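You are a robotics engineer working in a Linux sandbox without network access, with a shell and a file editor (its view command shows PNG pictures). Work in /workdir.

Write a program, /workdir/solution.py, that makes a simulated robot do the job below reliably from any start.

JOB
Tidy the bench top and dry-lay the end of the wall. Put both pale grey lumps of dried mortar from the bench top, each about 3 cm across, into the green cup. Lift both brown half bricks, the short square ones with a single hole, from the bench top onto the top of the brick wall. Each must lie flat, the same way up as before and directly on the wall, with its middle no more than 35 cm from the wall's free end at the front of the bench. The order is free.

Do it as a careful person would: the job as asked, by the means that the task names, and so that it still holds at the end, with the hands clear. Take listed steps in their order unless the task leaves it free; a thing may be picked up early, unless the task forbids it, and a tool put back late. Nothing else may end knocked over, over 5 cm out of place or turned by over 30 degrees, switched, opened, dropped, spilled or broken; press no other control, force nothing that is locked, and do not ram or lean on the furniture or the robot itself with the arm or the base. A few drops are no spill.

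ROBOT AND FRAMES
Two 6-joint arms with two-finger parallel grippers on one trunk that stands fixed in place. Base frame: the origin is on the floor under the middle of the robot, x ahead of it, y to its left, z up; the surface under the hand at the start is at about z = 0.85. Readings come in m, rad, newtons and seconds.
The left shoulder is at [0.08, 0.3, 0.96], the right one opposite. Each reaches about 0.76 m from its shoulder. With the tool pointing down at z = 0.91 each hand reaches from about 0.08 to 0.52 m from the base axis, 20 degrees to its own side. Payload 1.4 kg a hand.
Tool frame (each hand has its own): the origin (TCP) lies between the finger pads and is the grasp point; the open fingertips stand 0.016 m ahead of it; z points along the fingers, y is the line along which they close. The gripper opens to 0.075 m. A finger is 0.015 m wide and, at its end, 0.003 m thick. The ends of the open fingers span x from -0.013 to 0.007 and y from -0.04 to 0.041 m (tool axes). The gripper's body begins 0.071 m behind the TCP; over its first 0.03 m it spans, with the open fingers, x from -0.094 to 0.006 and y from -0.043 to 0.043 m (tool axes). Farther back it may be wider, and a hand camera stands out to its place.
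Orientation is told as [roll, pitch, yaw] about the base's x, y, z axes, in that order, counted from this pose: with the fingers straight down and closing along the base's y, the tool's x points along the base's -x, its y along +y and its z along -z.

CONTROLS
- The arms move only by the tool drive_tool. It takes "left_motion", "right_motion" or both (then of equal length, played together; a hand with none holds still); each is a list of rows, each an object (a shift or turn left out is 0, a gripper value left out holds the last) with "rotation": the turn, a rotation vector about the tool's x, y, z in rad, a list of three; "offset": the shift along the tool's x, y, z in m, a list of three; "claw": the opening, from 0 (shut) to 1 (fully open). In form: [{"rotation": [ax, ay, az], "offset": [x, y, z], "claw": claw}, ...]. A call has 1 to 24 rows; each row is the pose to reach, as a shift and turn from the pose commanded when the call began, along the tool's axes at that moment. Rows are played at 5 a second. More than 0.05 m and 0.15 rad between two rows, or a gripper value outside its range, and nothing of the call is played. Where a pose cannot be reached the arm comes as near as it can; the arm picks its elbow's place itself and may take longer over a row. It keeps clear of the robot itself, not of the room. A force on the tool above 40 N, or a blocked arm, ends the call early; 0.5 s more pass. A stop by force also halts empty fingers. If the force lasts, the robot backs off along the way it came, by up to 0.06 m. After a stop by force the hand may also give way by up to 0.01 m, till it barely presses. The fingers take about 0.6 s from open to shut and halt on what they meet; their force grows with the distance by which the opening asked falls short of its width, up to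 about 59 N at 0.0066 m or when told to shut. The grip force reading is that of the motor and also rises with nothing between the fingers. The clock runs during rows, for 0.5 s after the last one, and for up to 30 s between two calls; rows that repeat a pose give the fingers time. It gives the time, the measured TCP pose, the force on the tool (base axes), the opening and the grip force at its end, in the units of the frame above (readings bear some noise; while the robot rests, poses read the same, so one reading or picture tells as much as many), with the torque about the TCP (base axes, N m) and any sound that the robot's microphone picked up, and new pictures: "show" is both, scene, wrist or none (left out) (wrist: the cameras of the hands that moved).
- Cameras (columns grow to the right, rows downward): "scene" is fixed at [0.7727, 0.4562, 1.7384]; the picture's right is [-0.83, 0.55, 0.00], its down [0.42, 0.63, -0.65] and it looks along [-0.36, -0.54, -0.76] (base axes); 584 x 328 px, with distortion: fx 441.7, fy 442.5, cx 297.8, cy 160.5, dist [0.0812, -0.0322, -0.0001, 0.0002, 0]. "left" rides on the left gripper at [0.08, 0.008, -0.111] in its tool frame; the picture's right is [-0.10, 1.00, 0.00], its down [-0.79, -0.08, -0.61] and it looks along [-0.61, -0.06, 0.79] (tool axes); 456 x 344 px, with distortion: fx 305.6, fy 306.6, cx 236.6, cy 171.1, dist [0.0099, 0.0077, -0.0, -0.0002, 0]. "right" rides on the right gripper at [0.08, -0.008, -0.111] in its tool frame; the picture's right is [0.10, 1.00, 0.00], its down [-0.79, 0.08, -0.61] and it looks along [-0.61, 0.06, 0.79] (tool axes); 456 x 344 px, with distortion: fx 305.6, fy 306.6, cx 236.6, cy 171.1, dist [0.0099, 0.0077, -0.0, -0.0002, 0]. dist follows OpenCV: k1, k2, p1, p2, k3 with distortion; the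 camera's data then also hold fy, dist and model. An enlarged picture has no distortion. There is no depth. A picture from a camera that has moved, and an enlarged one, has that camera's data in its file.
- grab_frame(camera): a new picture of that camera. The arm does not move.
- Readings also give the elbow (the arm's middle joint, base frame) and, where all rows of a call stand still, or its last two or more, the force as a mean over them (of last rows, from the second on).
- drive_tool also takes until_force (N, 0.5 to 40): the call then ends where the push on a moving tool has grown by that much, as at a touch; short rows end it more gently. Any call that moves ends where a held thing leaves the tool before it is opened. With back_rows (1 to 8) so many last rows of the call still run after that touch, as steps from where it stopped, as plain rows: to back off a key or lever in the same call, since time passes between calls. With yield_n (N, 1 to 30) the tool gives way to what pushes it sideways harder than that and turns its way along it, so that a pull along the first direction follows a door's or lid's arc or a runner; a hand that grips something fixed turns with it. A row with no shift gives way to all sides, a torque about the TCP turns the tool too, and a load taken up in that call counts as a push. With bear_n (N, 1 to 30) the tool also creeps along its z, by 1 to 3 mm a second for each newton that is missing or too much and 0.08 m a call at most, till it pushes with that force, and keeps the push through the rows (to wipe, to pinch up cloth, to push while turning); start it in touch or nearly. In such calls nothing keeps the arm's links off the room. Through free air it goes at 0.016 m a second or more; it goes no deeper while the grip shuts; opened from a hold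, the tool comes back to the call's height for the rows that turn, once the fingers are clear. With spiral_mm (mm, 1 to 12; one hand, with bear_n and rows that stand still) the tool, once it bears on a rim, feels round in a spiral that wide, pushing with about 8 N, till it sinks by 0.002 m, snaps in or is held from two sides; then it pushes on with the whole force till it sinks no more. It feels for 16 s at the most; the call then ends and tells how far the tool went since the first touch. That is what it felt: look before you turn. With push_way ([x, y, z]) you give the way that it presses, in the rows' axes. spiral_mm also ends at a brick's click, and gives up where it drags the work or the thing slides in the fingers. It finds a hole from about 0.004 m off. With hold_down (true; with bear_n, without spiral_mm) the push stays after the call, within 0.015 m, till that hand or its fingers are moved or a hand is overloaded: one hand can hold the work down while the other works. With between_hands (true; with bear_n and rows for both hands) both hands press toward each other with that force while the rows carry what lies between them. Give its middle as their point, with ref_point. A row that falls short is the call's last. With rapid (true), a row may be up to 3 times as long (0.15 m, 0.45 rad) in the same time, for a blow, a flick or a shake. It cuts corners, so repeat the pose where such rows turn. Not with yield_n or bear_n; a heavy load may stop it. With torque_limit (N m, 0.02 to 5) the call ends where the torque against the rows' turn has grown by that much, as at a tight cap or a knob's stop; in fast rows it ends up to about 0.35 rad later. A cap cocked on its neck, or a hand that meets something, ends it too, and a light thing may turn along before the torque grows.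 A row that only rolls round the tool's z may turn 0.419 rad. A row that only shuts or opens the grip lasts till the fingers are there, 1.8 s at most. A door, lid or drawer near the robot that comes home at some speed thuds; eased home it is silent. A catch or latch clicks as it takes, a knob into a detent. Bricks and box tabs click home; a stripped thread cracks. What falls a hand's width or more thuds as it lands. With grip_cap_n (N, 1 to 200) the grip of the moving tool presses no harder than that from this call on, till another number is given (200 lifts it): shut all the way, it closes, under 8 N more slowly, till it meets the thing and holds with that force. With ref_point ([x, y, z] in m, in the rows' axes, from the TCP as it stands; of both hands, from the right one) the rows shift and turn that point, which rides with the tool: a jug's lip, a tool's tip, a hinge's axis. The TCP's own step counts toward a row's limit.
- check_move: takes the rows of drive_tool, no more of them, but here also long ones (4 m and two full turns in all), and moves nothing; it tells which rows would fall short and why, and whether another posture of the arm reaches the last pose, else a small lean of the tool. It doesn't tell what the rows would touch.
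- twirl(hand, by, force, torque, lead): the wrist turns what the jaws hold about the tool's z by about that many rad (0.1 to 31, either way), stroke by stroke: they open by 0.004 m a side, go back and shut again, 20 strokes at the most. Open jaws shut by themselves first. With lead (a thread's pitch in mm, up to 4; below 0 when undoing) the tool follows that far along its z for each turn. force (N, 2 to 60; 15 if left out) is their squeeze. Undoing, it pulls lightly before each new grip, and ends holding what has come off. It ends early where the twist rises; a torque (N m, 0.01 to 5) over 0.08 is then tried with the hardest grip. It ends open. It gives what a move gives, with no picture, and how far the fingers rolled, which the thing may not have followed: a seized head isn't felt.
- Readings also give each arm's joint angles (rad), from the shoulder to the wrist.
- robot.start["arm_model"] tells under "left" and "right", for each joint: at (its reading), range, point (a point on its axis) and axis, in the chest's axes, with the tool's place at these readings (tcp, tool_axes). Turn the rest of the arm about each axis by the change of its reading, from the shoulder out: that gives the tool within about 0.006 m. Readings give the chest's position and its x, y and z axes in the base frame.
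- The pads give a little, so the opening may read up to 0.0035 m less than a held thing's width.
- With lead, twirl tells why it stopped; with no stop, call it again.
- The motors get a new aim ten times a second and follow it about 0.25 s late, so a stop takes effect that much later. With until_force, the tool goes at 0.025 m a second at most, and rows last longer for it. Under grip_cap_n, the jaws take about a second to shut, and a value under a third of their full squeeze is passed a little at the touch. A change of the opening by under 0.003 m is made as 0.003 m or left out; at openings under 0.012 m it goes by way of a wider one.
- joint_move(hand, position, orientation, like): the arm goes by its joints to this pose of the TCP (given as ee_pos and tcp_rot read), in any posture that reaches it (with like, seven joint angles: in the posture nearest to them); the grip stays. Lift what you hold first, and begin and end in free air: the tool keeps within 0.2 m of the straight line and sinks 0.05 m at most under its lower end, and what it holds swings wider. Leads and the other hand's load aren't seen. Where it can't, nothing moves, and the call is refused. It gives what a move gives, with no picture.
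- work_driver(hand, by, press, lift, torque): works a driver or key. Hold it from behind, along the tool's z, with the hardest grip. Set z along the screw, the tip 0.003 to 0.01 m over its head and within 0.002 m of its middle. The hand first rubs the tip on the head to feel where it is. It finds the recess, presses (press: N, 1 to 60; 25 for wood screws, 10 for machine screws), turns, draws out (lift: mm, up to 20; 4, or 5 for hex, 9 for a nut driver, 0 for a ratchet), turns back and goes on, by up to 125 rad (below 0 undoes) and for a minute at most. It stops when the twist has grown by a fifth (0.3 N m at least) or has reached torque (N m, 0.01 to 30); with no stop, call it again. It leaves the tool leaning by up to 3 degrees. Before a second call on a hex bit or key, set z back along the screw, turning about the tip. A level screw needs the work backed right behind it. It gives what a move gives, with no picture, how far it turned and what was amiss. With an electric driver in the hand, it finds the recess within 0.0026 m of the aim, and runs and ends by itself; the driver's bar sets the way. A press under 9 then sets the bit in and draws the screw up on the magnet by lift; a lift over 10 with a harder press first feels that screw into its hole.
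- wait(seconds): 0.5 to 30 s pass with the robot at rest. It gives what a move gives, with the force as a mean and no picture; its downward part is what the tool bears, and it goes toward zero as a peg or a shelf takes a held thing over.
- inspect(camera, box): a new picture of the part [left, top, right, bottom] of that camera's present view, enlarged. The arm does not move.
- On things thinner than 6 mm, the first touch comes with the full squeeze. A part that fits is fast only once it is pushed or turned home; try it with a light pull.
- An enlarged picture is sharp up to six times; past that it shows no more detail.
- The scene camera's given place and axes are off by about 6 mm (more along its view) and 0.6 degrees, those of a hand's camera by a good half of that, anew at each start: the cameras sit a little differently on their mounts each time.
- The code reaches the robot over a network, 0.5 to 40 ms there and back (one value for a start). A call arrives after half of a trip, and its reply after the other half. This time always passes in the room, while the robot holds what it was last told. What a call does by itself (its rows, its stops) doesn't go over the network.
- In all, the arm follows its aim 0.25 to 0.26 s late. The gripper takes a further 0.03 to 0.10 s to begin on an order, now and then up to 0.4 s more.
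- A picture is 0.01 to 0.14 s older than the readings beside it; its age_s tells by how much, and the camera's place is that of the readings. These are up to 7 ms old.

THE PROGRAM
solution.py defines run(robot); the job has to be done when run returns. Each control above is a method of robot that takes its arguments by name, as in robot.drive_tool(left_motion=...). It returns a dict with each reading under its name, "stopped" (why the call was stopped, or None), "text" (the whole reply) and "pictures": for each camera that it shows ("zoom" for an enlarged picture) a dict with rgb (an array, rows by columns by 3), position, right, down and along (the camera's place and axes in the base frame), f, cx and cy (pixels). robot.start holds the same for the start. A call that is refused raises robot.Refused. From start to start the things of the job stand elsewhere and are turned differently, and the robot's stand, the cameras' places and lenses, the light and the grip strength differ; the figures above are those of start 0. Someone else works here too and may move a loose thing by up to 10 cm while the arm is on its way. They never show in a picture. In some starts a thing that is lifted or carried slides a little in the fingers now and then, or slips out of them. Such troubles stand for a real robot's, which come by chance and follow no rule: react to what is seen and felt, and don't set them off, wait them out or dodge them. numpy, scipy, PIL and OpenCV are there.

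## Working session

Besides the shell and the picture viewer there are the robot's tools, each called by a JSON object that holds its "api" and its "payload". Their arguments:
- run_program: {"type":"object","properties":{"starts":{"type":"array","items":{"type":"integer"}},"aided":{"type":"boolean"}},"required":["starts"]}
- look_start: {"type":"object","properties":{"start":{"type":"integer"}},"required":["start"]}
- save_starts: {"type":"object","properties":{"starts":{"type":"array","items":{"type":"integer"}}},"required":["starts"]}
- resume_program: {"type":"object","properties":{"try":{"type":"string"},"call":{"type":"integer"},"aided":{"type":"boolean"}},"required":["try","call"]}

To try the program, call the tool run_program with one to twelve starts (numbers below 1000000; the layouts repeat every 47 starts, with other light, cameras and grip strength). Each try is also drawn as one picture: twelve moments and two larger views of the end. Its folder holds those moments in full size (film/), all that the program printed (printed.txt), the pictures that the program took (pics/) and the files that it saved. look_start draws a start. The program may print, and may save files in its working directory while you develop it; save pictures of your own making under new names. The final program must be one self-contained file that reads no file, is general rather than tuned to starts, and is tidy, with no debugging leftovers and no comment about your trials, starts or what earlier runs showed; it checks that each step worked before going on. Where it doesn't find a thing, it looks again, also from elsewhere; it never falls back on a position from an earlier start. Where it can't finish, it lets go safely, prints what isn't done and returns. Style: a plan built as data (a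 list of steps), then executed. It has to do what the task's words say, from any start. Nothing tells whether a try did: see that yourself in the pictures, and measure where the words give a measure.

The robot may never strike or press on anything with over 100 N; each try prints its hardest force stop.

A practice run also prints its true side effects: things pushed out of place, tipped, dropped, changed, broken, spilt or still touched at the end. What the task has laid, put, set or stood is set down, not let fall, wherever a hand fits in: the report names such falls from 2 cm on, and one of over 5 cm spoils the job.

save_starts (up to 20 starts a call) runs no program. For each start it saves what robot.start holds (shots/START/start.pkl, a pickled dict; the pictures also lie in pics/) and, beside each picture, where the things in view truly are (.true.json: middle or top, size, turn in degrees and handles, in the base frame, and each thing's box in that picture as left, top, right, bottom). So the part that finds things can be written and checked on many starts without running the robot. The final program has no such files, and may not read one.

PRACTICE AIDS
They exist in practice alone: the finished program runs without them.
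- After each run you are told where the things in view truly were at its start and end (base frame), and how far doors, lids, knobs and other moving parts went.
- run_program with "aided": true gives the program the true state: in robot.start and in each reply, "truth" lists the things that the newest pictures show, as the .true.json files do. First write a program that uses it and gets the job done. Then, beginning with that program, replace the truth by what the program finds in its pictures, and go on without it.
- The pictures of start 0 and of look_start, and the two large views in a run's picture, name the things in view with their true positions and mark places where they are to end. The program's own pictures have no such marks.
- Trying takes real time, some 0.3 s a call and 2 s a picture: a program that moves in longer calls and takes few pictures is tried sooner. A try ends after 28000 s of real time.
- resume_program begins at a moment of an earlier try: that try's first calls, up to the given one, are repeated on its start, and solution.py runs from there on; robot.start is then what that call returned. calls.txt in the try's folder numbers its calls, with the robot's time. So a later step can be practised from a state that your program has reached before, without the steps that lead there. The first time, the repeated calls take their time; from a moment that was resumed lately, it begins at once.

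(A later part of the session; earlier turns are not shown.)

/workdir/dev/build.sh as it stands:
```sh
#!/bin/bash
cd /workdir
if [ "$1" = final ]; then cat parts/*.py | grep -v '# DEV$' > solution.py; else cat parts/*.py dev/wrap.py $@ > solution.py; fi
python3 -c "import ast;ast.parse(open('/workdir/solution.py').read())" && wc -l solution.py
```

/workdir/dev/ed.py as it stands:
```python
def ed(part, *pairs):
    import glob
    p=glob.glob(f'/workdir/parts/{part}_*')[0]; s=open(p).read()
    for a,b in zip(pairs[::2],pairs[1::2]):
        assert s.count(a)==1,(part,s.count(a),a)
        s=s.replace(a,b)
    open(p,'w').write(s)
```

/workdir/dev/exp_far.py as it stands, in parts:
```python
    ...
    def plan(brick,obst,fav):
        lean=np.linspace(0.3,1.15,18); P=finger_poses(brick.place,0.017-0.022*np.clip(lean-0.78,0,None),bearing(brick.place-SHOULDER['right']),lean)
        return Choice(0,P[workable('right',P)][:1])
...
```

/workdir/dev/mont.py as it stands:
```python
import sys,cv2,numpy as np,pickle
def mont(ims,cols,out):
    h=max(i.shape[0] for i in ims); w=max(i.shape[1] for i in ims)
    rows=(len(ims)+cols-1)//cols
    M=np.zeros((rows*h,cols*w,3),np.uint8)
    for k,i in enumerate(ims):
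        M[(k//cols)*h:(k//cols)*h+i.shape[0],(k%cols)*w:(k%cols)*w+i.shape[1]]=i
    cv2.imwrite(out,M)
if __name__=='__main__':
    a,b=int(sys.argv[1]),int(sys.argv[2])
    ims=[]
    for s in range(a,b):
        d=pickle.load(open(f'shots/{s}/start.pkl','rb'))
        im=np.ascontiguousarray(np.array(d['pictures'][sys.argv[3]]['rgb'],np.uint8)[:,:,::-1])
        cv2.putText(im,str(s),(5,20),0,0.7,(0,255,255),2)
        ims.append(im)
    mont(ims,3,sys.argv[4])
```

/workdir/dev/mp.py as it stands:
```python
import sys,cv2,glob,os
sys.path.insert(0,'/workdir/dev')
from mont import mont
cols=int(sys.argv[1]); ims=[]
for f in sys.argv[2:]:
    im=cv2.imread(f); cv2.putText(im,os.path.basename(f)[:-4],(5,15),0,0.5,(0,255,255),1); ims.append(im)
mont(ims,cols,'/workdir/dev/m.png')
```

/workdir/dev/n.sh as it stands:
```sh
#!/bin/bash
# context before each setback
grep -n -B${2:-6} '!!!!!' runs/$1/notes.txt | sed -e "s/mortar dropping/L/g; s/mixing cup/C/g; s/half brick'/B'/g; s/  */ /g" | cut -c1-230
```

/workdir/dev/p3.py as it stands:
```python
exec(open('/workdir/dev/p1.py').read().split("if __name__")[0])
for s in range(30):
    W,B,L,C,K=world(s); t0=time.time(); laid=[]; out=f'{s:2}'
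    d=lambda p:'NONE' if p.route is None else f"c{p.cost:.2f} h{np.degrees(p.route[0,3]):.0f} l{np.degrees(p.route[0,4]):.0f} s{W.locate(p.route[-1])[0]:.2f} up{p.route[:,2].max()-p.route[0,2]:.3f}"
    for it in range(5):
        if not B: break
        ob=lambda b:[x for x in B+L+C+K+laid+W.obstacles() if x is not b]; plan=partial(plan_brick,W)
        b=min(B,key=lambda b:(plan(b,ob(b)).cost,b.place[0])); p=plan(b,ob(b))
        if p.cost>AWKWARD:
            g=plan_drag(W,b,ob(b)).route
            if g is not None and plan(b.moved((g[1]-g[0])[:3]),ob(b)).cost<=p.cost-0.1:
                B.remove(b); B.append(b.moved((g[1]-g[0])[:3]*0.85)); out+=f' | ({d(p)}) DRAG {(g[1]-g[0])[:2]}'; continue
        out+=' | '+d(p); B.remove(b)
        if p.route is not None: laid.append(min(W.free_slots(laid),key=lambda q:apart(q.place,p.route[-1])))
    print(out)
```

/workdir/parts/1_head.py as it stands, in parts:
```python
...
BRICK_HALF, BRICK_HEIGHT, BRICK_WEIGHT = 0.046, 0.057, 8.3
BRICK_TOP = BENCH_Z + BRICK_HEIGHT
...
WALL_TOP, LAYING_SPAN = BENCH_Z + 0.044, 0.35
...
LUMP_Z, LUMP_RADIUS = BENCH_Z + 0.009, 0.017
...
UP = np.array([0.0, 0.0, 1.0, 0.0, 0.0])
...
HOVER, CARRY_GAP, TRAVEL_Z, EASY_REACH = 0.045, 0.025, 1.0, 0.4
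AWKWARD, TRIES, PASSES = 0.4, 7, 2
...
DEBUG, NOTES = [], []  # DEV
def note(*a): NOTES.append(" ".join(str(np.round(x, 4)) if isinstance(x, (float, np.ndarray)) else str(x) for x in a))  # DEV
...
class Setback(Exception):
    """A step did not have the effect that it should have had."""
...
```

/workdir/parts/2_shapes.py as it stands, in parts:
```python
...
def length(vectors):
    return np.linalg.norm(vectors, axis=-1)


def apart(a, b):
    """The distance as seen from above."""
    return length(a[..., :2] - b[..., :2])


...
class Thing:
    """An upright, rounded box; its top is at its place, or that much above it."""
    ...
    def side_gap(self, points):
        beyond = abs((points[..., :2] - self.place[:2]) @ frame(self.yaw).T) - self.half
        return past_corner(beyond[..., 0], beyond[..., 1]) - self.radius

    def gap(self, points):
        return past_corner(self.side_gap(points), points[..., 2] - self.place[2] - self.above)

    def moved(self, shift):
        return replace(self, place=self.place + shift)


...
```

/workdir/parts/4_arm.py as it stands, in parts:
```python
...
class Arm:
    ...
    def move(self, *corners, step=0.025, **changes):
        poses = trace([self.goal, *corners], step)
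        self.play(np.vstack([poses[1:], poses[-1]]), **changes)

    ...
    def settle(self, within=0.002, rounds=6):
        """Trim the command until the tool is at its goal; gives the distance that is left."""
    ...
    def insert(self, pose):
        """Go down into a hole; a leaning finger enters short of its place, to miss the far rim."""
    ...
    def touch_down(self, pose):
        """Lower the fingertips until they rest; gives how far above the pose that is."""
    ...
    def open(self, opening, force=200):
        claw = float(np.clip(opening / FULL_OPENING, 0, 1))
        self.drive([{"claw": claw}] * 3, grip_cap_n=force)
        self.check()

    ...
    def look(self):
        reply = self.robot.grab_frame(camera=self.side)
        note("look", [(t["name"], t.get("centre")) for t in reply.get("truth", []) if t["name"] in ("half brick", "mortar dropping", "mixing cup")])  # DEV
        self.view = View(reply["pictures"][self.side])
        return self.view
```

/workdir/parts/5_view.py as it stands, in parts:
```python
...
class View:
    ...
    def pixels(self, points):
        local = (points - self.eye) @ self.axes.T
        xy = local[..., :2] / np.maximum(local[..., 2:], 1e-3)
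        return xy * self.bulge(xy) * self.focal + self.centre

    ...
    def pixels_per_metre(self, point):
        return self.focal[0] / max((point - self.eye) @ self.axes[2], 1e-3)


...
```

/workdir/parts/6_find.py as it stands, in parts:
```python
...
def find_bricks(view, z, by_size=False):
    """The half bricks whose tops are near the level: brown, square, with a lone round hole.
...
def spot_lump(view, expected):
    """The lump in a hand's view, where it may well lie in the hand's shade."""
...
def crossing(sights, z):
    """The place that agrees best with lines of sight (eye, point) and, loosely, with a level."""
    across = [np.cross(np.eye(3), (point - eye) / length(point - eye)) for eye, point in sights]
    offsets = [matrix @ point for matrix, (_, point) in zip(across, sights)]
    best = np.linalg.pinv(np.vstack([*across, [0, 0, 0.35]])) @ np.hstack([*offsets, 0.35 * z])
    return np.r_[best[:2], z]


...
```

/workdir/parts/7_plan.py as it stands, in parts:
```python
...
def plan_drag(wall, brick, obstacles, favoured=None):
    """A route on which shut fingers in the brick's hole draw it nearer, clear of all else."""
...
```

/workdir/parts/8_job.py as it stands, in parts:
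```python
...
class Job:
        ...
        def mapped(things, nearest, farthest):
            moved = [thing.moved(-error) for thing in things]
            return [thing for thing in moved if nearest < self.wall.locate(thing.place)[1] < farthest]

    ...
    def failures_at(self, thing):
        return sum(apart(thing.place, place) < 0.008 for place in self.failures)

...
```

```bash
cd /workdir && d=runs/019_start15/pics; python3 dev/mp.py 3 $d/203_left.png $d/210_left.png $d/216_left.png $d/242_left.png $d/251_left.png $d/257_left.png; sed -n 163,222p runs/019_start15/notes.txt | grep -E '^(spotted|close|survey)' | cut -c1-200
```

```text
survey {'bricks': [], 'lumps': [[0.587, 0.149, 0.859]], 'cups': [[0.619, 0.204, 0.935]], 'blocks': [[0.791, -0.003, 0.907], [0.789, 0.051, 0.907], [0.787, 0.259, 0.925], [0.785, 0.314, 0.925]]}
spotted [0.5813 0.1388 0.859 ] -0.6329 mapped [0.5868 0.1487 0.859 ]
spotted [0.5775 0.1478 0.859 ] 1.2039 mapped [0.5868 0.1487 0.859 ]
spotted [0.5798 0.1484 0.859 ] 1.1133 mapped [0.5868 0.1487 0.859 ]
survey {'bricks': [], 'lumps': [[0.587, 0.149, 0.859]], 'cups': [[0.62, 0.204, 0.935]], 'blocks': [[0.791, -0.003, 0.907], [0.788, 0.051, 0.907], [0.787, 0.259, 0.925], [0.785, 0.314, 0.925]]}
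spotted [0.5834 0.1383 0.859 ] -0.5483 mapped [0.5868 0.1486 0.859 ]
spotted [0.5774 0.1483 0.859 ] 1.2099 mapped [0.5868 0.1486 0.859 ]
spotted [0.5795 0.1483 0.859 ] 1.1802 mapped [0.5868 0.1486 0.859 ]
close 0.0008 [0.6232 0.1864 0.8598] [0.566  0.1351 0.8598] [-11.9012 -15.1649   0.    ]
```

View /workdir/dev/m.png

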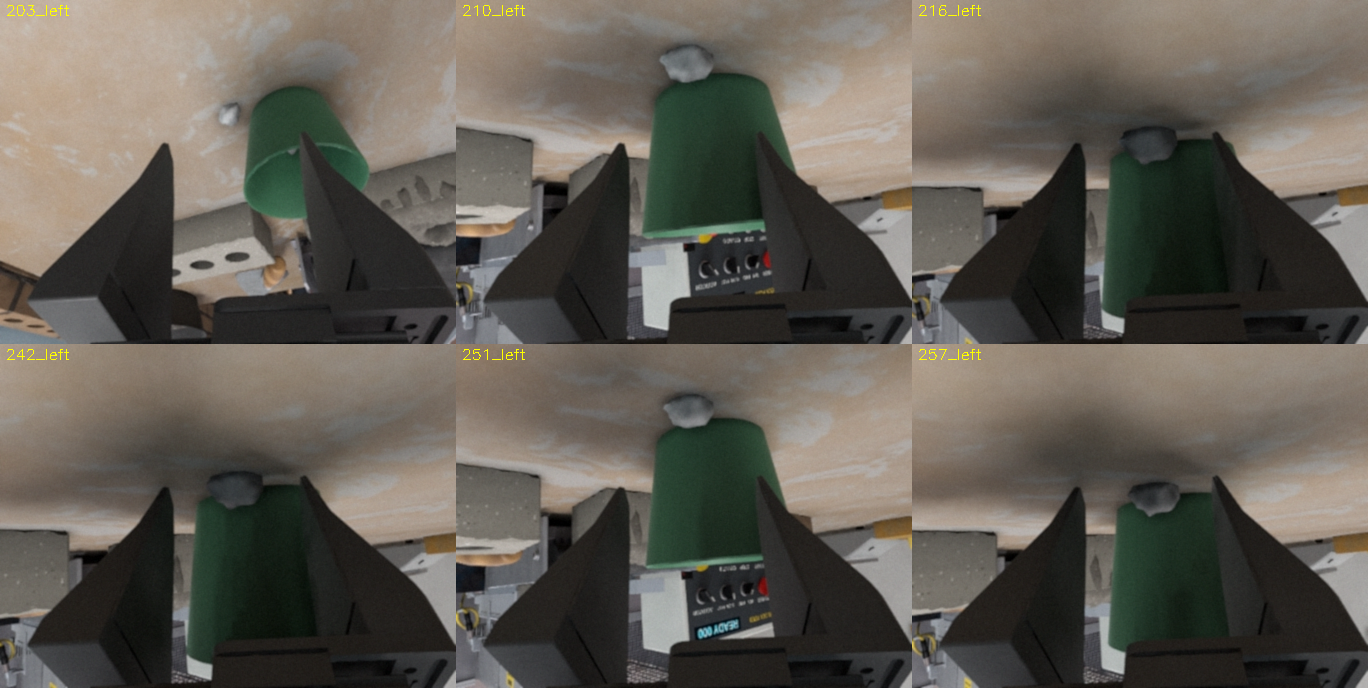

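```bash
cd /workdir && dev/n.sh 019_start13 32 | head -34 | cut -c1-110; ls runs/019_start13/pics | grep right.png | tr '\n' ' '; sed -n 78,100p runs/019_start13/notes.txt | sed 's/  */ /g' | cut -c1-110
```

```text
43-spotted [ 0.6005 -0.0261 0.9053] 1.5184 mapped [ 0.5914 -0.0287 0.907 ]
44- right 14 goal [ 0.6016 0.0039 0.9476 -0.0524 0.9 ] miss [-0. -0. 7. -7. 6.] w 0.053 F [0.7, 0.0, 1.5] 
45- right 2 goal [ 0.6016 0.0039 0.9476 -0.0524 0.9 ] miss [ 0. -1. -2. 5. -1.] w 0.053 F [-6.5, -4.7, -0.9] 
46-look [('L', [0.515, -0.053, 0.86]), ('C', [0.563, 0.242, 0.893]), ('L', [0.59, 0.078, 0.858]), ('B', [0.645
47-spotted [ 0.6009 -0.023 0.9054] 1.5184 mapped [ 0.5914 -0.0287 0.907 ]
48- right 4 goal [ 0.5944 0.0074 0.9297 -0.0524 0.9 ] miss [ -0. -1. -17. 24. -22.] w 0.053 F [-1.3, -1.4, -1.
49- right 2 goal [ 0.5944 0.0074 0.9297 -0.0524 0.9 ] miss [ 0. -0. -3. -1. 0.] w 0.053 F [-0.8, -3.5, -2.8] 
50- right 2 goal [ 0.5944 0.0074 0.9297 -0.0524 0.9 ] miss [-0. -1. -2. 3. -1.] w 0.053 F [1.7, 0.8, -1.5] 
51- right 2 goal [ 0.5944 0.0074 0.9297 -0.0524 0.9 ] miss [ 1. -0. 3. -4. 6.] w 0.053 F [1.1, 0.7, -1.7] 
52- right 2 goal [ 0.5944 0.0074 0.9297 -0.0524 0.9 ] miss [-0. -0. 3. -1. 0.] w 0.053 F [-3.7, -2.8, -2.1] 
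53- right 9 goal [ 0.602 0.007 0.9027 -0.0524 0.9 ] miss [ -1. 2. 17. -21. 18.] w 0.053 F [-6.1, -4.3, -0.5] 
54- right 2 goal [ 0.602 0.007 0.9027 -0.0524 0.9 ] miss [ 0. 3. 13. -18. 18.] w 0.053 F [-1.4, 0.3, 4.4] 
55- right 2 goal [ 0.602 0.007 0.9027 -0.0524 0.9 ] miss [ 0. 3. 12. -7. 18.] w 0.053 F [-1.4, 3.2, 6.9] 
56- right 2 goal [ 0.602 0.007 0.9027 -0.0524 0.9 ] miss [ 0. 2. 11. -7. 18.] w 0.053 F [-3.5, 1.9, 8.9] 
57- right 2 goal [ 0.602 0.007 0.9027 -0.0524 0.9 ] miss [ 1. 2. 11. -7. 18.] w 0.053 F [-2.4, 3.1, 11.1] 
58- right 5 goal [ 0.6014 0.007 0.9297 -0.0524 0.9 ] miss [-1. 0. -6. 9. -3.] w 0.053 F [-5.1, -3.6, -1.7] 
59- right 2 goal [ 0.6014 0.007 0.9297 -0.0524 0.9 ] miss [-0. 1. 2. 1. 0.] w 0.053 F [-3.5, -3.2, -1.3] 
60- right 2 goal [ 0.6014 0.007 0.9297 -0.0524 0.9 ] miss [-0. -0. -1. 3. -5.] w 0.053 F [2.3, 1.8, 0.4] 
61- right 9 goal [ 0.609 0.0066 0.9027 -0.0524 0.9 ] miss [-7. 0. 12. 8. -5.] w 0.053 F [-4.9, 0.1, 4.6] 
62- right 2 goal [ 0.609 0.0066 0.9027 -0.0524 0.9 ] miss [-4. 1. 11. 7. 4.] w 0.053 F [-11.1, -4.7, 5.1] 
63- right 2 goal [ 0.609 0.0066 0.9027 -0.0524 0.9 ] miss [-1. 2. 10. 2. 16.] w 0.053 F [-11.0, -2.8, 8.6] 
64- right 2 goal [ 0.609 0.0066 0.9027 -0.0524 0.9 ] miss [ 3. 3. 10. -9. 23.] w 0.053 F [-12.8, -3.2, 7.9] 
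65- right 2 goal [ 0.609 0.0066 0.9027 -0.0524 0.9 ] miss [ 3. 3. 10. -16. 27.] w 0.053 F [-10.3, -1.7, 8.9] 
66- right 6 goal [ 0.5884 0.0077 0.9297 -0.0524 0.9 ] miss [ 6. 0. -13. 1. -1.] w 0.053 F [6.8, 3.1, -0.7] 
67- right 2 goal [ 0.5884 0.0077 0.9297 -0.0524 0.9 ] miss [ -3. -2. -5. 17. -13.] w 0.053 F [5.0, 3.8, 0.3] 
68- right 2 goal [ 0.5884 0.0077 0.9297 -0.0524 0.9 ] miss [ -3. -1. -5. 12. -15.] w 0.053 F [8.2, 5.7, 0.4] 
69- right 2 goal [ 0.5884 0.0077 0.9297 -0.0524 0.9 ] miss [-2. 1. -1. 3. -5.] w 0.053 F [1.0, 0.6, -1.0] 
70- right 9 goal [ 0.596 0.0073 0.9027 -0.0524 0.9 ] miss [ -1. 4. 18. -33. 27.] w 0.053 F [-6.3, -5.3, -1.1] 
71- right 2 goal [ 0.596 0.0073 0.9027 -0.0524 0.9 ] miss [ 1. 3. 12. -14. 22.] w 0.053 F [-4.7, -3.2, 0.6] 
72- right 2 goal [ 0.596 0.0073 0.9027 -0.0524 0.9 ] miss [ 3. 3. 9. -11. 22.] w 0.053 F [-6.7, -5.0, 1.5] 
73- right 2 goal [ 0.596 0.0073 0.9027 -0.0524 0.9 ] miss [ 4. 3. 9. -18. 23.] w 0.0529 F [0.5, 1.0, 5.0] 
74- right 2 goal [ 0.596 0.0073 0.9027 -0.0524 0.9 ] miss [ 5. 2. 8. -19. 22.] w 0.0529 F [-0.4, 1.5, 4.8] 
75:!!!!! the finger did not go into the hole
--
000_right.png 014_right.png 026_right.png 030_right.png 052_right.png 065_right.png 068_right.png 114_right.png 117_right.png 143_right.png 147_right.png 184_right.png survey {'bricks': [[0.597, -0.026, 0.907]], 'lumps': [[0.58, 0.079, 0.859], [0.507, -0.053, 0.859]], 'cups': [
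 right 3 goal [ 0.24 -0.28 1. 0.1 0.2 ] miss [ 1. 0. -1. 3. 1.] w 0.0 F [0.0, 0.8, 0.3] 
 right 17 goal [ 0.488 -0.0395 1. 0.1214 0.5 ] miss [ 0. -1. 4. 5. 8.] w 0.0 F [-7.1, -5.3, -3.3] 
look [('mortar dropping', [0.515, -0.053, 0.86]), ('mixing cup', [0.563, 0.242, 0.893]), ('mortar dropping', [
spotted [ 0.6067 -0.0247 0.9053] 1.4661 mapped [ 0.5972 -0.0261 0.907 ]
 right 11 goal [ 0.6044 -0.0258 0.9491 0.4666 0.75 ] miss [-1. 1. 9. -6. 16.] w 0.0 F [0.5, 0.0, 2.3] 
 right 2 goal [ 0.6044 -0.0258 0.9491 0.4666 0.75 ] miss [-1. -0. -2. 1. -3.] w 0.0 F [-4.0, -1.4, 0.2] 
look [('mortar dropping', [0.515, -0.053, 0.86]), ('mixing cup', [0.563, 0.242, 0.893]), ('mortar dropping', [
spotted [ 0.6051 -0.0239 0.9075] 1.4486 mapped [ 0.5972 -0.0261 0.907 ]
 right 4 goal [ 0.5979 -0.0275 0.9333 0.4689 0.75 ] miss [ -0. -0. -18. 0. -29.] w 0.0 F [7.4, 4.3, 1.0] 
 right 2 goal [ 0.5979 -0.0275 0.9333 0.4689 0.75 ] miss [ -0. -1. -4. 6. -12.] w 0.0 F [3.7, 1.5, -0.9] 
 right 2 goal [ 0.5979 -0.0275 0.9333 0.4689 0.75 ] miss [ 0. -1. 1. 4. 2.] w 0.0 F [3.7, 2.2, -0.8] 
 right 9 goal [ 0.6028 -0.025 0.9063 0.4689 0.75 ] miss [ 1. 0. 19. 6. 35.] w 0.0 F [-6.8, -2.6, 0.0] 
 right 2 goal [ 0.6028 -0.025 0.9063 0.4689 0.75 ] miss [ 1. -1. 1. -1. 4.] w 0.0 F [-12.5, -6.4, -2.0] 
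 right 8 goal [ 0.6028 -0.025 0.9063 0.4689 0.75 ] miss [ 0. 0. -0. -5. 1.] w 0.0 F [-1.0, -0.1, 3.4] 
 right 3 goal [ 0.6028 -0.025 0.9063 0.4689 0.75 ] miss [-1. -0. 3. -9. -3.] w 0.0092 F [-1.9, -1.9, 4.6] 
 right 18 goal [ 0.5977 -0.1249 0.9063 0.4689 0.75 ] miss [ -6. 38. 3. -20. 28.] w 0.012 F [7.8, 10.4, 8.0] 
 right 14 goal [ 0.5918 -0.0872 0.9063 0.4689 0.75 ] miss [ -2. 5. 4. -21. 5.] w 0.0127 F [-5.0, -2.7, 0.9] 
 right 3 goal [ 0.5918 -0.0872 0.9063 0.4689 0.75 ] miss [ 0. 1. 4. -17. 4.] w 0.0 F [-5.1, -2.5, 1.0] 
 right 9 goal [ 0.5918 -0.0872 0.9513 0.4689 0.75 ] miss [ 0. -0. -8. -17. -12.] w 0.0 F [-3.0, -1.3, -2.4] 
 right 21 goal [ 0.24 -0.28 1. 0.1 0.2 ] miss [ 2. 1. 0. -2. 4.] w 0.0 F [2.3, 1.2, 0.9] 
===== lay the other half brick on the wall
survey {'bricks': [[0.586, -0.083, 0.907]], 'lumps': [[0.58, 0.079, 0.859], [0.507, -0.053, 0.859]], 'cups': [
```

```bash
cd /workdir && cat > /tmp/e.py <<'E'
import sys; sys.path.insert(0,'/workdir/dev')
from ed import ed
ed(1,"AWKWARD, TRIES, PASSES = 0.4, 7, 2","AWKWARD, TRIES, PASSES = 0.3, 7, 1")
ed(2,'''        return [slot for slot in slots
                if all(thing.gap(slot.place) > BRICK_HALF + 0.01 for thing in obstacles)]
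''','''        higher = [thing for thing in obstacles if thing.place[2] > WALL_TOP + BRICK_HEIGHT / 2]
        return [slot for slot in slots
                if all(thing.side_gap(slot.place) > BRICK_HALF + 0.01 for thing in higher)]
''')
ed(8,"mapped(find_bricks(view, BRICK_TOP), 0.06, 1)","mapped(find_bricks(view, BRICK_TOP), 0.06, 0.8)",
'''        """Whether the brick is awkward to pinch where it lies, and less so a little nearer."""
        obstacles = self.obstacles(brick)
        cost, drag = plan(brick, obstacles).cost, plan_drag(self.wall, brick, obstacles).route
        if cost < AWKWARD or drag is None or (self.failures_at(brick) > 1 and cost < np.inf):
            return False
        return plan(brick.moved((drag[1] - drag[0])[:3]), obstacles).cost <= cost - 0.1
''','''        """Whether the brick is much easier to pinch nearer by; two failures reverse the choice."""
        obstacles = self.obstacles(brick)
        cost, drag = plan(brick, obstacles).cost, plan_drag(self.wall, brick, obstacles).route
        if drag is None or cost == np.inf:
            return drag is not None
        gain = cost - plan(brick.moved((drag[1] - drag[0])[:3]), obstacles).cost
        return gain > -AWKWARD and (cost > AWKWARD and gain > 0.1) != (self.failures_at(brick) > 1)
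''',
'''        offset = pose - np.r_[lump.place, 0, 0]
        for tolerance in (0.003, 0.004, 0.005, 0.02):
            from_above = arm.view.eye, lump.place
            rise = arm.touch_down(pose)
            lump = spot_lump(arm.look(), lump.moved(rise * UP[:3]))
            place = crossing([from_above, (arm.view.eye, lump.place)], lump.place[2])
            pose = offset + np.r_[place, 0, 0]
            note("close", rise, lump.place, place, (pose[:3] - arm.place) * 1000)  # DEV
            if apart(pose, arm.place) > 0.02:
                raise Setback("the lump is not between the fingers")
            if apart(pose, arm.place) < tolerance:
                break
            arm.move(arm.pose + 0.014 * UP, pose + HOVER * UP, step=0.01)
            arm.settle()
            lump = spot_lump(arm.look(), replace(lump, place=place))
''','''        offset = pose - np.r_[lump.place, 0, 0]
        for tolerance in (0.003, 0.004, 0.005, 0.02):
            from_above = Sight(arm.view.eye, lump.place)
            level = lump.place[2] + arm.touch_down(pose)
            lump = pinpoint_lump(arm.look(), from_above, level)
            pose = offset + np.r_[lump.place, 0, 0]
            note("close", level - LUMP_Z, lump.place, (pose[:3] - arm.place) * 1000)  # DEV
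            if apart(pose, arm.place) > 0.02 or level > LUMP_Z + 0.02:
                raise Setback("the lump is not between the fingers")
            if apart(pose, arm.place) < tolerance:
                break
            arm.move(arm.pose + 0.014 * UP, pose + HOVER * UP, step=0.01)
            arm.settle()
            lump = spot_lump(arm.look(), lump)
''')
ed(1,'''Choice = namedtuple("Choice", "cost route")
''','''Choice = namedtuple("Choice", "cost route")
Sight = namedtuple("Sight", "eye point")
''')
ed(6,'''    """The place that agrees best with lines of sight (eye, point) and, loosely, with a level."""
''','''    """The place that agrees best with lines of sight and, loosely, with a level."""
''',
'''def spot_cup(view, expected):''','''def pinpoint_lump(view, from_above, z):
    """The lump as a look from above placed it, bettered by a close view if that shows it too."""
    first = Thing(crossing([from_above], z))
    try:
        close = Sight(view.eye, spot_lump(view, first).place)
    except Setback:
        note("unseen from close by")  # DEV
        return first
    off = length(view.pixels(close.point) - view.pixels(first.place))
    note("off", off / view.pixels_per_metre(first.place))  # DEV
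    is_same = off < 0.01 * view.pixels_per_metre(first.place)
    return Thing(crossing([from_above, close], z)) if is_same else first


def spot_cup(view, expected):''')
E
python3 /tmp/e.py && cat > dev/wrap.py <<'E'


_run, _print, SAID = run, print, []  # DEV
def print(*a, **k):  # DEV
    if k: return _print(*a, **k)  # DEV
    s = " ".join(map(str, a)); note("SAID", s)  # DEV
    s = s.replace("Could not yet ", "").replace(" half brick on the wall", "").replace(" lump into the cup", "").replace("; the commanded pose is now the measured one", "")  # DEV
    if SAID and SAID[-1][0] == s: SAID[-1][1] += 1  # DEV
    else: SAID.append([s, 1])  # DEV
def run(robot):  # DEV
    np.set_printoptions(suppress=True, linewidth=200)  # DEV
    try:  # DEV
        _run(robot)  # DEV
    finally:  # DEV
        open("notes.txt", "w").write("\n".join(NOTES))  # DEV
        _print("\n".join(s + (f" x{n}" if n > 1 else "") for s, n in SAID))  # DEV
E
dev/build.sh; python3 dev/p3.py 2>&1 | cut -c1-210
```

```text
1358 solution.py
 0 | c0.03 h9 l23 s0.18 up0.069 | c0.10 h0 l34 s0.06 up0.069
 1 | c0.03 h16 l23 s0.18 up0.069 | c0.03 h0 l23 s0.06 up0.069
 2 | c0.05 h38 l26 s0.18 up0.069 | c0.06 h4 l29 s0.06 up0.069
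 3 | c0.09 h47 l34 s0.18 up0.069 | c0.14 h2 l43 s0.06 up0.069
 4 | c0.04 h-3 l26 s0.18 up0.069 | c0.03 h58 l23 s0.06 up0.069
 5 | c0.06 h59 l23 s0.18 up0.069 | (NONE) DRAG [-0.084 -0.055] | c0.11 h0 l37 s0.06 up0.069
 6 | c0.03 h52 l23 s0.18 up0.069 | c0.06 h41 l26 s0.06 up0.069
 7 | c0.13 h13 l43 s0.18 up0.069 | c0.09 h34 l34 s0.06 up0.069
 8 | c0.13 h26 l43 s0.18 up0.069 | (NONE) DRAG [-0.096 -0.029] | c0.14 h59 l40 s0.06 up0.069
 9 | c0.13 h-18 l43 s0.18 up0.069 | c0.07 h45 l32 s0.06 up0.069
10 | c0.03 h5 l23 s0.18 up0.069 | c0.03 h4 l23 s0.06 up0.069
11 | c0.03 h21 l23 s0.18 up0.069 | c0.07 h80 l23 s0.06 up0.069
12 | c0.03 h17 l23 s0.18 up0.069 | c0.08 h16 l32 s0.06 up0.069
13 | c0.13 h22 l43 s0.18 up0.069 | (c0.47 h0 l49 s0.06 up0.069) DRAG [ 0.009 -0.1  ] | c0.12 h0 l40 s0.06 up0.069
14 | c0.03 h7 l23 s0.18 up0.069 | c0.05 h-7 l26 s0.06 up0.069
15 | c0.03 h3 l23 s0.18 up0.069 | c0.18 h72 l40 s0.06 up0.069
16 | c0.03 h58 l23 s0.18 up0.069 | c0.04 h2 l23 s0.06 up0.069
17 | c0.11 h-21 l34 s0.18 up0.069 | (NONE) DRAG [-0.096 -0.027] | c0.05 h3 l26 s0.06 up0.069
18 | c0.03 h-16 l23 s0.18 up0.069 | c0.04 h-5 l23 s0.06 up0.069
19 | c0.03 h16 l23 s0.18 up0.069 | c0.08 h27 l32 s0.06 up0.069
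20 | c0.03 h39 l23 s0.18 up0.069 | c0.13 h69 l37 s0.06 up0.069
21 | c0.03 h34 l23 s0.18 up0.069 | c0.05 h9 l26 s0.06 up0.069
22 | c0.03 h5 l23 s0.18 up0.069 | c0.06 h52 l29 s0.06 up0.069
23 | c0.05 h-29 l23 s0.18 up0.069 | c0.03 h22 l23 s0.06 up0.069
24 | c0.13 h19 l43 s0.18 up0.069 | c0.12 h31 l40 s0.06 up0.069
25 | c0.13 h37 l43 s0.18 up0.069 | (c0.33 h73 l46 s0.06 up0.069) DRAG [-0.037 -0.093] | c0.12 h-17 l37 s0.06 up0.069
26 | c0.13 h-17 l43 s0.18 up0.069 | (NONE) DRAG [-0.056 -0.083] | c0.12 h-5 l40 s0.06 up0.069
27 | c0.03 h47 l23 s0.18 up0.069 | c0.06 h5 l26 s0.06 up0.069
28 | c0.03 h14 l23 s0.18 up0.069 | c0.08 h-9 l29 s0.06 up0.069
29 | c0.03 h9 l23 s0.18 up0.069 | c0.05 h75 l23 s0.06 up0.069
```

{"api": "run_program", "payload": {"starts": [26,1,13,0,2,4,10,12,14,15,16,18], "aided": true}}

```text
start 26: the program ran to its end; ended at 292 s after 197 calls; force stops 0; side effects: none; picture: runs/020_start26/film.png
truly, at the start (base frame, m): mortar dropping middle [0.471, 0.005, 0.86], turned -87.0 degrees; mixing cup middle [0.509, 0.228, 0.893], turned 177.0 degrees; mortar dropping middle [0.581, 0.128, 0.858], turned 118.0 degrees; half brick middle [0.593, -0.149, 0.878], turned 73.0 degrees; brick wall top top [0.65, -0.391, 0.894], turned -90.0 degrees; half brick middle [0.613, 0.022, 0.878], turned 175.0 degrees; mortared block middle [0.733, 0.335, 0.887], turned -88.0 degrees
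truly, at the end (base frame, m): mortar dropping middle [0.499, 0.225, 0.864], turned -33.0 degrees; mixing cup middle [0.509, 0.228, 0.893], turned 178.0 degrees; mortar dropping middle [0.501, 0.221, 0.879], turned 62.0 degrees; half brick middle [0.654, -0.398, 0.922], turned 91.0 degrees; half brick middle [0.523, -0.393, 0.922], turned -178.0 degrees
The job is done.

start 1: the program ran to its end; ended at 225 s after 157 calls; force stops 0; side effects: none; picture: runs/020_start1/film.png
truly, at the start (base frame, m): mortar dropping middle [0.332, 0.078, 0.86], turned 121.0 degrees; mixing cup middle [0.42, 0.222, 0.893], turned 170.0 degrees; mortar dropping middle [0.444, 0.038, 0.858], turned 65.0 degrees; half brick middle [0.46, -0.254, 0.878], turned -74.0 degrees; brick wall top top [0.5, -0.441, 0.894], turned -90.0 degrees; half brick middle [0.421, -0.085, 0.878], turned -90.0 degrees; mortared block middle [0.625, 0.285, 0.887], turned -88.0 degrees; face brick middle [0.625, 0.54, 0.878], turned -94.0 degrees; concrete block middle [0.625, 0.03, 0.878], turned -87.0 degrees; brick trowel middle [0.836, 0.066, 0.883], turned -22.0 degrees
truly, at the end (base frame, m): mortar dropping middle [0.415, 0.219, 0.864], turned 161.0 degrees; mixing cup middle [0.422, 0.222, 0.893], turned 168.0 degrees; mortar dropping middle [0.441, 0.241, 0.861], turned 65.0 degrees; half brick middle [0.496, -0.441, 0.922], turned -88.0 degrees; half brick middle [0.372, -0.443, 0.922], turned -88.0 degrees
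The job is done.

start 13: the program ran to its end; ended at 354 s after 262 calls; force stops 0; side effects: none; picture: runs/020_start13/film.png
truly, at the start (base frame, m): mortar dropping middle [0.515, -0.053, 0.86], turned 156.0 degrees; mixing cup middle [0.563, 0.242, 0.893], turned 36.0 degrees; mortar dropping middle [0.59, 0.078, 0.858], turned 47.0 degrees; half brick middle [0.598, -0.189, 0.878], turned -158.0 degrees; brick wall top top [0.65, -0.391, 0.894], turned -90.0 degrees; half brick middle [0.6, -0.03, 0.878], turned -90.0 degrees; mortared block middle [0.715, 0.335, 0.887], turned -88.0 degrees; concrete block middle [0.715, 0.08, 0.878], turned -87.0 degrees; face brick middle [0.715, 0.59, 0.878], turned -94.0 degrees
truly, at the end (base frame, m): mortar dropping middle [0.567, 0.238, 0.864], turned 164.0 degrees; mixing cup middle [0.562, 0.242, 0.893], turned 39.0 degrees; mortar dropping middle [0.569, 0.243, 0.878], turned 26.0 degrees; half brick middle [0.647, -0.386, 0.922], turned -176.0 degrees; half brick middle [0.52, -0.388, 0.922], turned -87.0 degrees
put one: stopped in row 4 (left hand): the held thing left the tool
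The job is done.

start 0: the program ran to its end; ended at 283 s after 192 calls; force stops 0; side effects: none; picture: runs/020_start0/film.png
truly, at the start (base frame, m): mortar dropping middle [0.504, -0.114, 0.86], turned -133.0 degrees; mixing cup middle [0.512, 0.122, 0.893], turned -149.0 degrees; mortar dropping middle [0.452, 0.011, 0.858], turned -155.0 degrees; half brick middle [0.557, -0.311, 0.878], turned -81.0 degrees; brick wall top top [0.5, -0.491, 0.894], turned -90.0 degrees; half brick middle [0.596, -0.13, 0.878], turned -90.0 degrees; mortared block middle [0.711, 0.235, 0.887], turned -88.0 degrees; face brick middle [0.711, 0.49, 0.878], turned -94.0 degrees; concrete block middle [0.711, -0.02, 0.878], turned -87.0 degrees
truly, at the end (base frame, m): mixing cup middle [0.513, 0.123, 0.893], turned -150.0 degrees; mortar dropping middle [0.516, 0.124, 0.862], turned 138.0 degrees; half brick middle [0.501, -0.488, 0.922], turned -92.0 degrees; half brick middle [0.378, -0.493, 0.922], turned -92.0 degrees
put the other: stopped in row 5 (left hand): the held thing left the tool
put the other: no view shows any lumps that could be tried
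Not done: put the other

start 2: the program ran to its end; ended at 224 s after 159 calls; force stops 0; side effects: none; picture: runs/020_start2/film.png
truly, at the start (base frame, m): mortar dropping middle [0.524, 0.039, 0.86], turned -80.0 degrees; mixing cup middle [0.482, 0.157, 0.893], turned -88.0 degrees; mortar dropping middle [0.582, 0.0, 0.858], turned 176.0 degrees; half brick middle [0.596, -0.319, 0.878], turned -52.0 degrees; brick wall top top [0.55, -0.491, 0.894], turned -90.0 degrees; half brick middle [0.575, -0.126, 0.878], turned 4.0 degrees; mortared block middle [0.77, 0.235, 0.887], turned -88.0 degrees
truly, at the end (base frame, m): mortar dropping middle [0.502, 0.16, 0.861], turned -122.0 degrees; mixing cup middle [0.482, 0.157, 0.893], turned -88.0 degrees; mortar dropping middle [0.46, 0.161, 0.862], turned 165.0 degrees; half brick middle [0.543, -0.489, 0.922], turned -88.0 degrees; half brick middle [0.415, -0.487, 0.922], turned 2.0 degrees
The job is done.

start 4: the program ran to its end; ended at 331 s after 241 calls; force stops 0; side effects: none; picture: runs/020_start4/film.png
truly, at the start (base frame, m): mortar dropping middle [0.409, 0.042, 0.86], turned 170.0 degrees; mixing cup middle [0.434, 0.283, 0.893], turned 98.0 degrees; mortar dropping middle [0.517, 0.149, 0.858], turned 36.0 degrees; half brick middle [0.591, -0.261, 0.878], turned 177.0 degrees; brick wall top top [0.55, -0.441, 0.894], turned -90.0 degrees; half brick middle [0.417, -0.124, 0.878], turned -32.0 degrees; mortared block middle [0.61, 0.285, 0.887], turned -88.0 degrees; face brick middle [0.61, 0.54, 0.878], turned -94.0 degrees; concrete block middle [0.61, 0.03, 0.878], turned -87.0 degrees; jointing iron middle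 [0.72, 0.607, 0.864], turned 88.0 degrees; brick trowel middle [0.821, 0.066, 0.883], turned -22.0 degrees
truly, at the end (base frame, m): mortar dropping middle [0.429, 0.282, 0.864], turned 167.0 degrees; mixing cup middle [0.434, 0.283, 0.893], turned 98.0 degrees; mortar dropping middle [0.441, 0.297, 0.865], turned -24.0 degrees; half brick middle [0.545, -0.442, 0.922], turned -180.0 degrees; half brick middle [0.425, -0.443, 0.922], turned -90.0 degrees
put the other: the fingers closed to 0 mm, which is no proper hold
put the other: the hand's camera does not show the lump x2
The job is done.

start 10: the program ran to its end; ended at 234 s after 167 calls; force stops 0; side effects: none; picture: runs/020_start10/film.png
truly, at the start (base frame, m): mortar dropping middle [0.412, -0.026, 0.86], turned 149.0 degrees; mixing cup middle [0.424, 0.192, 0.893], turned 2.0 degrees; mortar dropping middle [0.46, -0.032, 0.858], turned -91.0 degrees; half brick middle [0.433, -0.297, 0.878], turned 5.0 degrees; brick wall top top [0.5, -0.491, 0.894], turned -90.0 degrees; half brick middle [0.44, -0.14, 0.878], turned 4.0 degrees; mortared block middle [0.665, 0.197, 0.887], turned -88.0 degrees; concrete block middle [0.665, -0.058, 0.878], turned -87.0 degrees
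truly, at the end (base frame, m): mortar dropping middle [0.419, 0.191, 0.864], turned 154.0 degrees; mixing cup middle [0.424, 0.192, 0.893], turned 2.0 degrees; mortar dropping middle [0.418, 0.197, 0.878], turned -31.0 degrees; half brick middle [0.5, -0.49, 0.922], turned -1.0 degrees; half brick middle [0.375, -0.491, 0.922], turned -2.0 degrees
The job is done.

start 12: the program ran to its end; ended at 241 s after 184 calls; force stops 0; side effects: none; picture: runs/020_start12/film.png
truly, at the start (base frame, m): mortar dropping middle [0.434, -0.104, 0.86], turned -129.0 degrees; mixing cup middle [0.414, 0.105, 0.893], turned -177.0 degrees; mortar dropping middle [0.553, 0.006, 0.858], turned 2.0 degrees; half brick middle [0.525, -0.239, 0.878], turned 107.0 degrees; brick wall top top [0.55, -0.441, 0.894], turned -90.0 degrees; half brick middle [0.575, -0.091, 0.878], turned 106.0 degrees; mortared block middle [0.715, 0.246, 0.887], turned -88.0 degrees; face brick middle [0.715, 0.501, 0.878], turned -94.0 degrees; concrete block middle [0.715, -0.009, 0.878], turned -87.0 degrees
truly, at the end (base frame, m): mixing cup middle [0.414, 0.105, 0.893], turned -177.0 degrees; mortar dropping middle [0.414, 0.086, 0.86], turned -65.0 degrees; half brick middle [0.544, -0.441, 0.922], turned 93.0 degrees; half brick middle [0.422, -0.44, 0.922], turned 93.0 degrees
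The job is done.

start 14: the program ran to its end; ended at 241 s after 176 calls; force stops 1, the hardest at 40 N; side effects: none; picture: runs/020_start14/film.png
truly, at the start (base frame, m): mortar dropping middle [0.379, 0.116, 0.86], turned -99.0 degrees; mixing cup middle [0.555, 0.288, 0.893], turned 79.0 degrees; mortar dropping middle [0.456, 0.028, 0.858], turned -141.0 degrees; half brick middle [0.466, -0.231, 0.878], turned -173.0 degrees; brick wall top top [0.5, -0.441, 0.894], turned -90.0 degrees; half brick middle [0.521, -0.083, 0.878], turned -7.0 degrees; mortared block middle [0.709, 0.285, 0.887], turned -88.0 degrees; face brick middle [0.709, 0.54, 0.878], turned -94.0 degrees; concrete block middle [0.709, 0.03, 0.878], turned -87.0 degrees
truly, at the end (base frame, m): mortar dropping middle [0.531, 0.296, 0.863], turned -136.0 degrees; mixing cup middle [0.557, 0.289, 0.893], turned 80.0 degrees; mortar dropping middle [0.569, 0.291, 0.862], turned 177.0 degrees; half brick middle [0.496, -0.443, 0.922], turned -177.0 degrees; half brick middle [0.372, -0.443, 0.922], turned 2.0 degrees
truly, parts that move: agitator switch turns from -40 (shut) to 40 (open) degrees: -40 at the start, -40 to -40 on the way, -40 at the end; emergency stop slides from 0 (shut) to 8 (open) mm: 0 at the start, 0 to 0 on the way, 0 at the end
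lay the other: stopped in row 1 (right hand): the force on the tool passed its limit at 40 N (the readings are from after the stop)
The job is done.

start 15: the program ran to its end; ended at 255 s after 197 calls; force stops 0; side effects: none; picture: runs/020_start15/film.png
truly, at the start (base frame, m): mortar dropping middle [0.445, 0.097, 0.86], turned -145.0 degrees; mixing cup middle [0.61, 0.204, 0.893], turned 54.0 degrees; mortar dropping middle [0.596, 0.032, 0.858], turned 75.0 degrees; half brick middle [0.528, -0.251, 0.878], turned 93.0 degrees; brick wall top top [0.55, -0.441, 0.894], turned -90.0 degrees; half brick middle [0.6, -0.111, 0.878], turned -108.0 degrees; mortared block middle [0.781, 0.285, 0.887], turned -88.0 degrees
truly, at the end (base frame, m): mixing cup middle [0.61, 0.204, 0.893], turned 54.0 degrees; mortar dropping middle [0.595, 0.22, 0.861], turned 100.0 degrees; half brick middle [0.553, -0.444, 0.922], turned 89.0 degrees; half brick middle [0.423, -0.443, 0.922], turned -90.0 degrees
truly, parts that move: emergency stop slides from 0 (shut) to 8 (open) mm: 0 at the start, 0 to 0 on the way, 0 at the end; agitator switch turns from -40 (shut) to 40 (open) degrees: -40 at the start, -40 to -40 on the way, -40 at the end
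The job is done.

start 16: the program ran to its end; ended at 227 s after 160 calls; force stops 0; side effects: none; picture: runs/020_start16/film.png
truly, at the start (base frame, m): mortar dropping middle [0.366, -0.07, 0.86], turned -169.0 degrees; mixing cup middle [0.38, 0.142, 0.893], turned -99.0 degrees; mortar dropping middle [0.507, 0.128, 0.858], turned -131.0 degrees; half brick middle [0.378, -0.178, 0.878], turned 148.0 degrees; brick wall top top [0.5, -0.441, 0.894], turned -90.0 degrees; half brick middle [0.455, -0.044, 0.878], turned -88.0 degrees; mortared block middle [0.607, 0.285, 0.887], turned -88.0 degrees; face brick middle [0.607, 0.54, 0.878], turned -94.0 degrees; concrete block middle [0.607, 0.03, 0.878], turned -87.0 degrees
truly, at the end (base frame, m): mortar dropping middle [0.377, 0.145, 0.864], turned 158.0 degrees; mixing cup middle [0.38, 0.142, 0.893], turned -99.0 degrees; mortar dropping middle [0.376, 0.155, 0.876], turned -147.0 degrees; half brick middle [0.502, -0.444, 0.922], turned 90.0 degrees; half brick middle [0.378, -0.439, 0.922], turned -90.0 degrees
The job is done.

start 18: the program ran to its end; ended at 239 s after 169 calls; force stops 0; side effects: none; picture: runs/020_start18/film.png
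truly, at the start (base frame, m): mortar dropping middle [0.445, 0.082, 0.86], turned 36.0 degrees; mixing cup middle [0.454, 0.263, 0.893], turned -117.0 degrees; mortar dropping middle [0.523, 0.03, 0.858], turned -17.0 degrees; half brick middle [0.451, -0.242, 0.878], turned 74.0 degrees; brick wall top top [0.5, -0.441, 0.894], turned -90.0 degrees; half brick middle [0.468, -0.075, 0.878], turned -95.0 degrees
truly, at the end (base frame, m): mortar dropping middle [0.448, 0.236, 0.862], turned -18.0 degrees; mixing cup middle [0.447, 0.264, 0.893], turned -125.0 degrees; mortar dropping middle [0.448, 0.268, 0.862], turned -16.0 degrees; half brick middle [0.485, -0.428, 0.922], turned 91.0 degrees; half brick middle [0.362, -0.427, 0.922], turned -89.0 degrees
lay one: the hand's camera does not show the half brick
The job is done.
```

```bash
cd /workdir && dev/n.sh 020_start0 8 | cut -c1-260; grep -A200 'held thing' runs/020_start0/notes.txt | grep '^look' | sed -e "s/mortar dropping/L/g" | cut -c1-150 | head -3;  dev/n.sh 020_start14 7; dev/n.sh 020_start4 4 | cut -c1-160;  dev/n.sh 020_start18 2 | cut -c1-200
```

```text
159- left 3 goal [ 0.5014 -0.1236 0.8478 -0.8677 0.75 ] miss [ 3. -5. 24. -10. 53.] w 0.0151 F [-2.3, 1.3, 3.3] 
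160- left 8 goal [ 0.5052 -0.1239 0.9171 -0.8677 0.75 ] miss [-2. -1. 4. -7. 16.] w 0.014 F [-1.3, 1.5, -1.2] 
161- left 16 goal [ 0.4815 0.1389 1. -0.365 0.3 ] miss [-1. -1. 1. -5. 2.] w 0.014 F [-5.6, 1.2, -3.5] 
162-look [('L', [0.466, 0.148, 1.001]), ('C', [0.513, 0.123, 0.893]), ('L', [0.516, 0.124, 0.862]), ('B', [0.501, -0.488, 0.922]), ('B', [0.378, -0.493, 0.922])]
163-spotted [0.5178 0.1231 0.9351] 0.0 mapped [0.5189 0.1246 0.935 ]
164-cup room 0.0028 0.01 -0.0
165- left 5 goal [ 0.5139 0.1246 0.9691 -0.3687 0.3 ] miss [-4. 1. 2. -1. -3.] w 0.0 F [1.6, -1.1, 0.3] stopped in row 5 (left hand): the held thing left the tool; the commanded pose is now the measured one 
166-SAID Could not yet put the other lump into the cup: stopped in row 5 (left hand): the held thing left the tool; the commanded pose is now the measured one
167:!!!!! stopped in row 5 (left hand): the held thing left the tool; the commanded pose is now the measured one
--
196- left 3 goal [0.17 0.47 1. 1. 0.2 ] miss [-0. -1. -1. 0. -1.] w 0.075 F [-1.0, -1.8, -1.9] 
197- left 24 goal [ 0.42 0.3 1.06 -0.9 0.35] miss [-1. 3. -0. 11. 1.] w 0.075 F [-7.5, 0.8, -5.4] 
198- left 3 goal [ 0.46 0.3 1.06 -0.9 0.35] miss [-11. 3. -1. 7. 2.] w 0.075 F [2.2, 1.0, 1.0] 
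199-look [('L', [0.16, 0.034, 0.058]), ('C', [0.513, 0.123, 0.893]), ('L', [0.516, 0.124, 0.862]), ('B', [0.501, -0.488, 0.922]), ('B', [0.378, -0.493, 0.922])]
200- left 24 goal [0.1809 0.4626 1.0026 0.9174 0.2065] miss [-10. -2. -2. -9. 4.] w 0.075 F [2.4, 0.6, 1.8] 
201- left 3 goal [0.17 0.47 1. 1. 0.2 ] miss [-9. -2. -1. -7. 9.] w 0.075 F [1.3, -0.6, 1.4] 
202-survey {'bricks': [], 'lumps': [], 'cups': [[0.519, 0.125, 0.935]], 'blocks': [[0.718, 0.01, 0.907], [0.721, -0.044, 0.907], [0.745, 0.223, 0.925], [0.747, 0.282, 0.925], [0.772, 0.266, 0.925], [0.77, 0.18, 0.925], [0.773, 0.2
203-SAID Could not yet put the other lump into the cup: no view shows any lumps that could be tried
204:!!!!! no view shows any lumps that could be tried
look [('L', [0.16, 0.034, 0.058]), ('mixing cup', [0.513, 0.123, 0.893]), ('L', [0.516, 0.124, 0.862]), ('half brick', [0.501, -0.488, 0.922]), ('half
look [('L', [0.16, 0.034, 0.058]), ('mixing cup', [0.513, 0.123, 0.893]), ('L', [0.516, 0.124, 0.862]), ('half brick', [0.501, -0.488, 0.922]), ('half
look [('L', [0.16, 0.034, 0.058]), ('mixing cup', [0.513, 0.123, 0.893]), ('L', [0.516, 0.124, 0.862]), ('half brick', [0.501, -0.488, 0.922]), ('half
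67- right 2 goal [ 0.3686 -0.3129 0.9744 0.0106 0.55 ] miss [ 3. 3. -5. -18. 3.] w 0.0301 F [0.4, 1.1, -10.9] 
68- right 9 goal [ 0.3686 -0.4229 0.9744 0.0106 0.55 ] miss [ 2. 3. 1. -13. 17.] w 0.0298 F [-2.9, 2.8, -9.4] 
69- right 2 goal [ 0.3686 -0.4229 0.9744 0.0106 0.55 ] miss [-0. 1. -0. 1. 0.] w 0.0298 F [-3.2, 3.0, -10.4] 
70- right 8 goal [ 0.3686 -0.4229 0.9434 0.0106 0.55 ] miss [ 2. -0. 22. 10. 24.] w 0.0298 F [0.0, 0.1, 5.9] 
71- right 8 goal [ 0.3686 -0.4229 0.9434 0.0106 0.55 ] miss [ 0. -1. 19. 20. 19.] w 0.0298 F [-2.4, 3.5, 11.1] 
72- right 3 goal [ 0.3686 -0.4229 0.9434 0.0106 0.55 ] miss [-1. 1. 11. 9. -7.] w 0.0469 F [0.2, 0.6, 1.6] stopped in row 1 (right hand): the force on the tool passed its limit at 40 N (the readings are from after the stop); the c
73-SAID Could not yet lay the other half brick on the wall: stopped in row 1 (right hand): the force on the tool passed its limit at 40 N (the readings are from after the stop); the commanded pose is now the measured one
74:!!!!! stopped in row 1 (right hand): the force on the tool passed its limit at 40 N (the readings are from after the stop); the commanded pose is now the measured one
184-close 0.002 [0.5153 0.1517 0.861 ] [-4.8642 1.8385 0. ]
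185- left 3 goal [0.511 0.1507 0.8429 0.1751 0.75 ] miss [13. -2. 24. 41. 56.] w 0.0 F [-2.8, 1.2, 3.1] 
186- left 3 goal [0.511 0.1507 0.8429 0.1751 0.75 ] miss [15. -9. 26. 52. 62.] w 0.0527 F [-2.9, 0.3, 4.0] 
187-SAID Could not yet put the other lump into the cup: the fingers closed to 0 mm, which is no proper hold
188:!!!!! the fingers closed to 0 mm, which is no proper hold
--
195- left 3 goal [0.17 0.47 1. 1. 0.2 ] miss [-1. -1. -1. 4. 3.] w 0.0619 F [-0.2, -1.7, -1.8] 
196- left 24 goal [ 0.5945 0.2043 1. -0.1771 0.6 ] miss [ 1. 3. 4. 10. 11.] w 0.0619 F [1.3, 0.6, 1.1] 
197-look [('L', [0.429, 0.284, 0.864]), ('C', [0.434, 0.283, 0.893]), ('L', [0.512, 0.144, 0.858]), ('B', [0.545, -0.442, 0.922]), ('B', [0.425, -0.443, 0.922])
198-SAID Could not yet put the other lump into the cup: the hand's camera does not show the lump
199:!!!!! the hand's camera does not show the lump
--
205- left 3 goal [0.17 0.47 1. 1. 0.2 ] miss [ 0. 1. 0. 7. 11.] w 0.0619 F [0.1, -0.4, -0.8] 
206- left 23 goal [ 0.594 0.205 1. -0.1761 0.6 ] miss [-0. 3. 4. 10. 11.] w 0.0619 F [-4.1, 1.6, -2.0] 
207-look [('L', [0.429, 0.284, 0.864]), ('C', [0.434, 0.283, 0.893]), ('L', [0.512, 0.144, 0.858]), ('B', [0.545, -0.442, 0.922]), ('B', [0.425, -0.443, 0.922])
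208-SAID Could not yet put the other lump into the cup: the hand's camera does not show the lump
209:!!!!! the hand's camera does not show the lump
16-look [('L', [0.445, 0.082, 0.86]), ('C', [0.454, 0.263, 0.893]), ('L', [0.523, 0.03, 0.858]), ('B', [0.398, -0.197, 0.878]), ('B', [0.468, -0.075, 0.878])]
17-SAID Could not yet lay one half brick on the wall: the hand's camera does not show the half brick
18:!!!!! the hand's camera does not show the half brick
```

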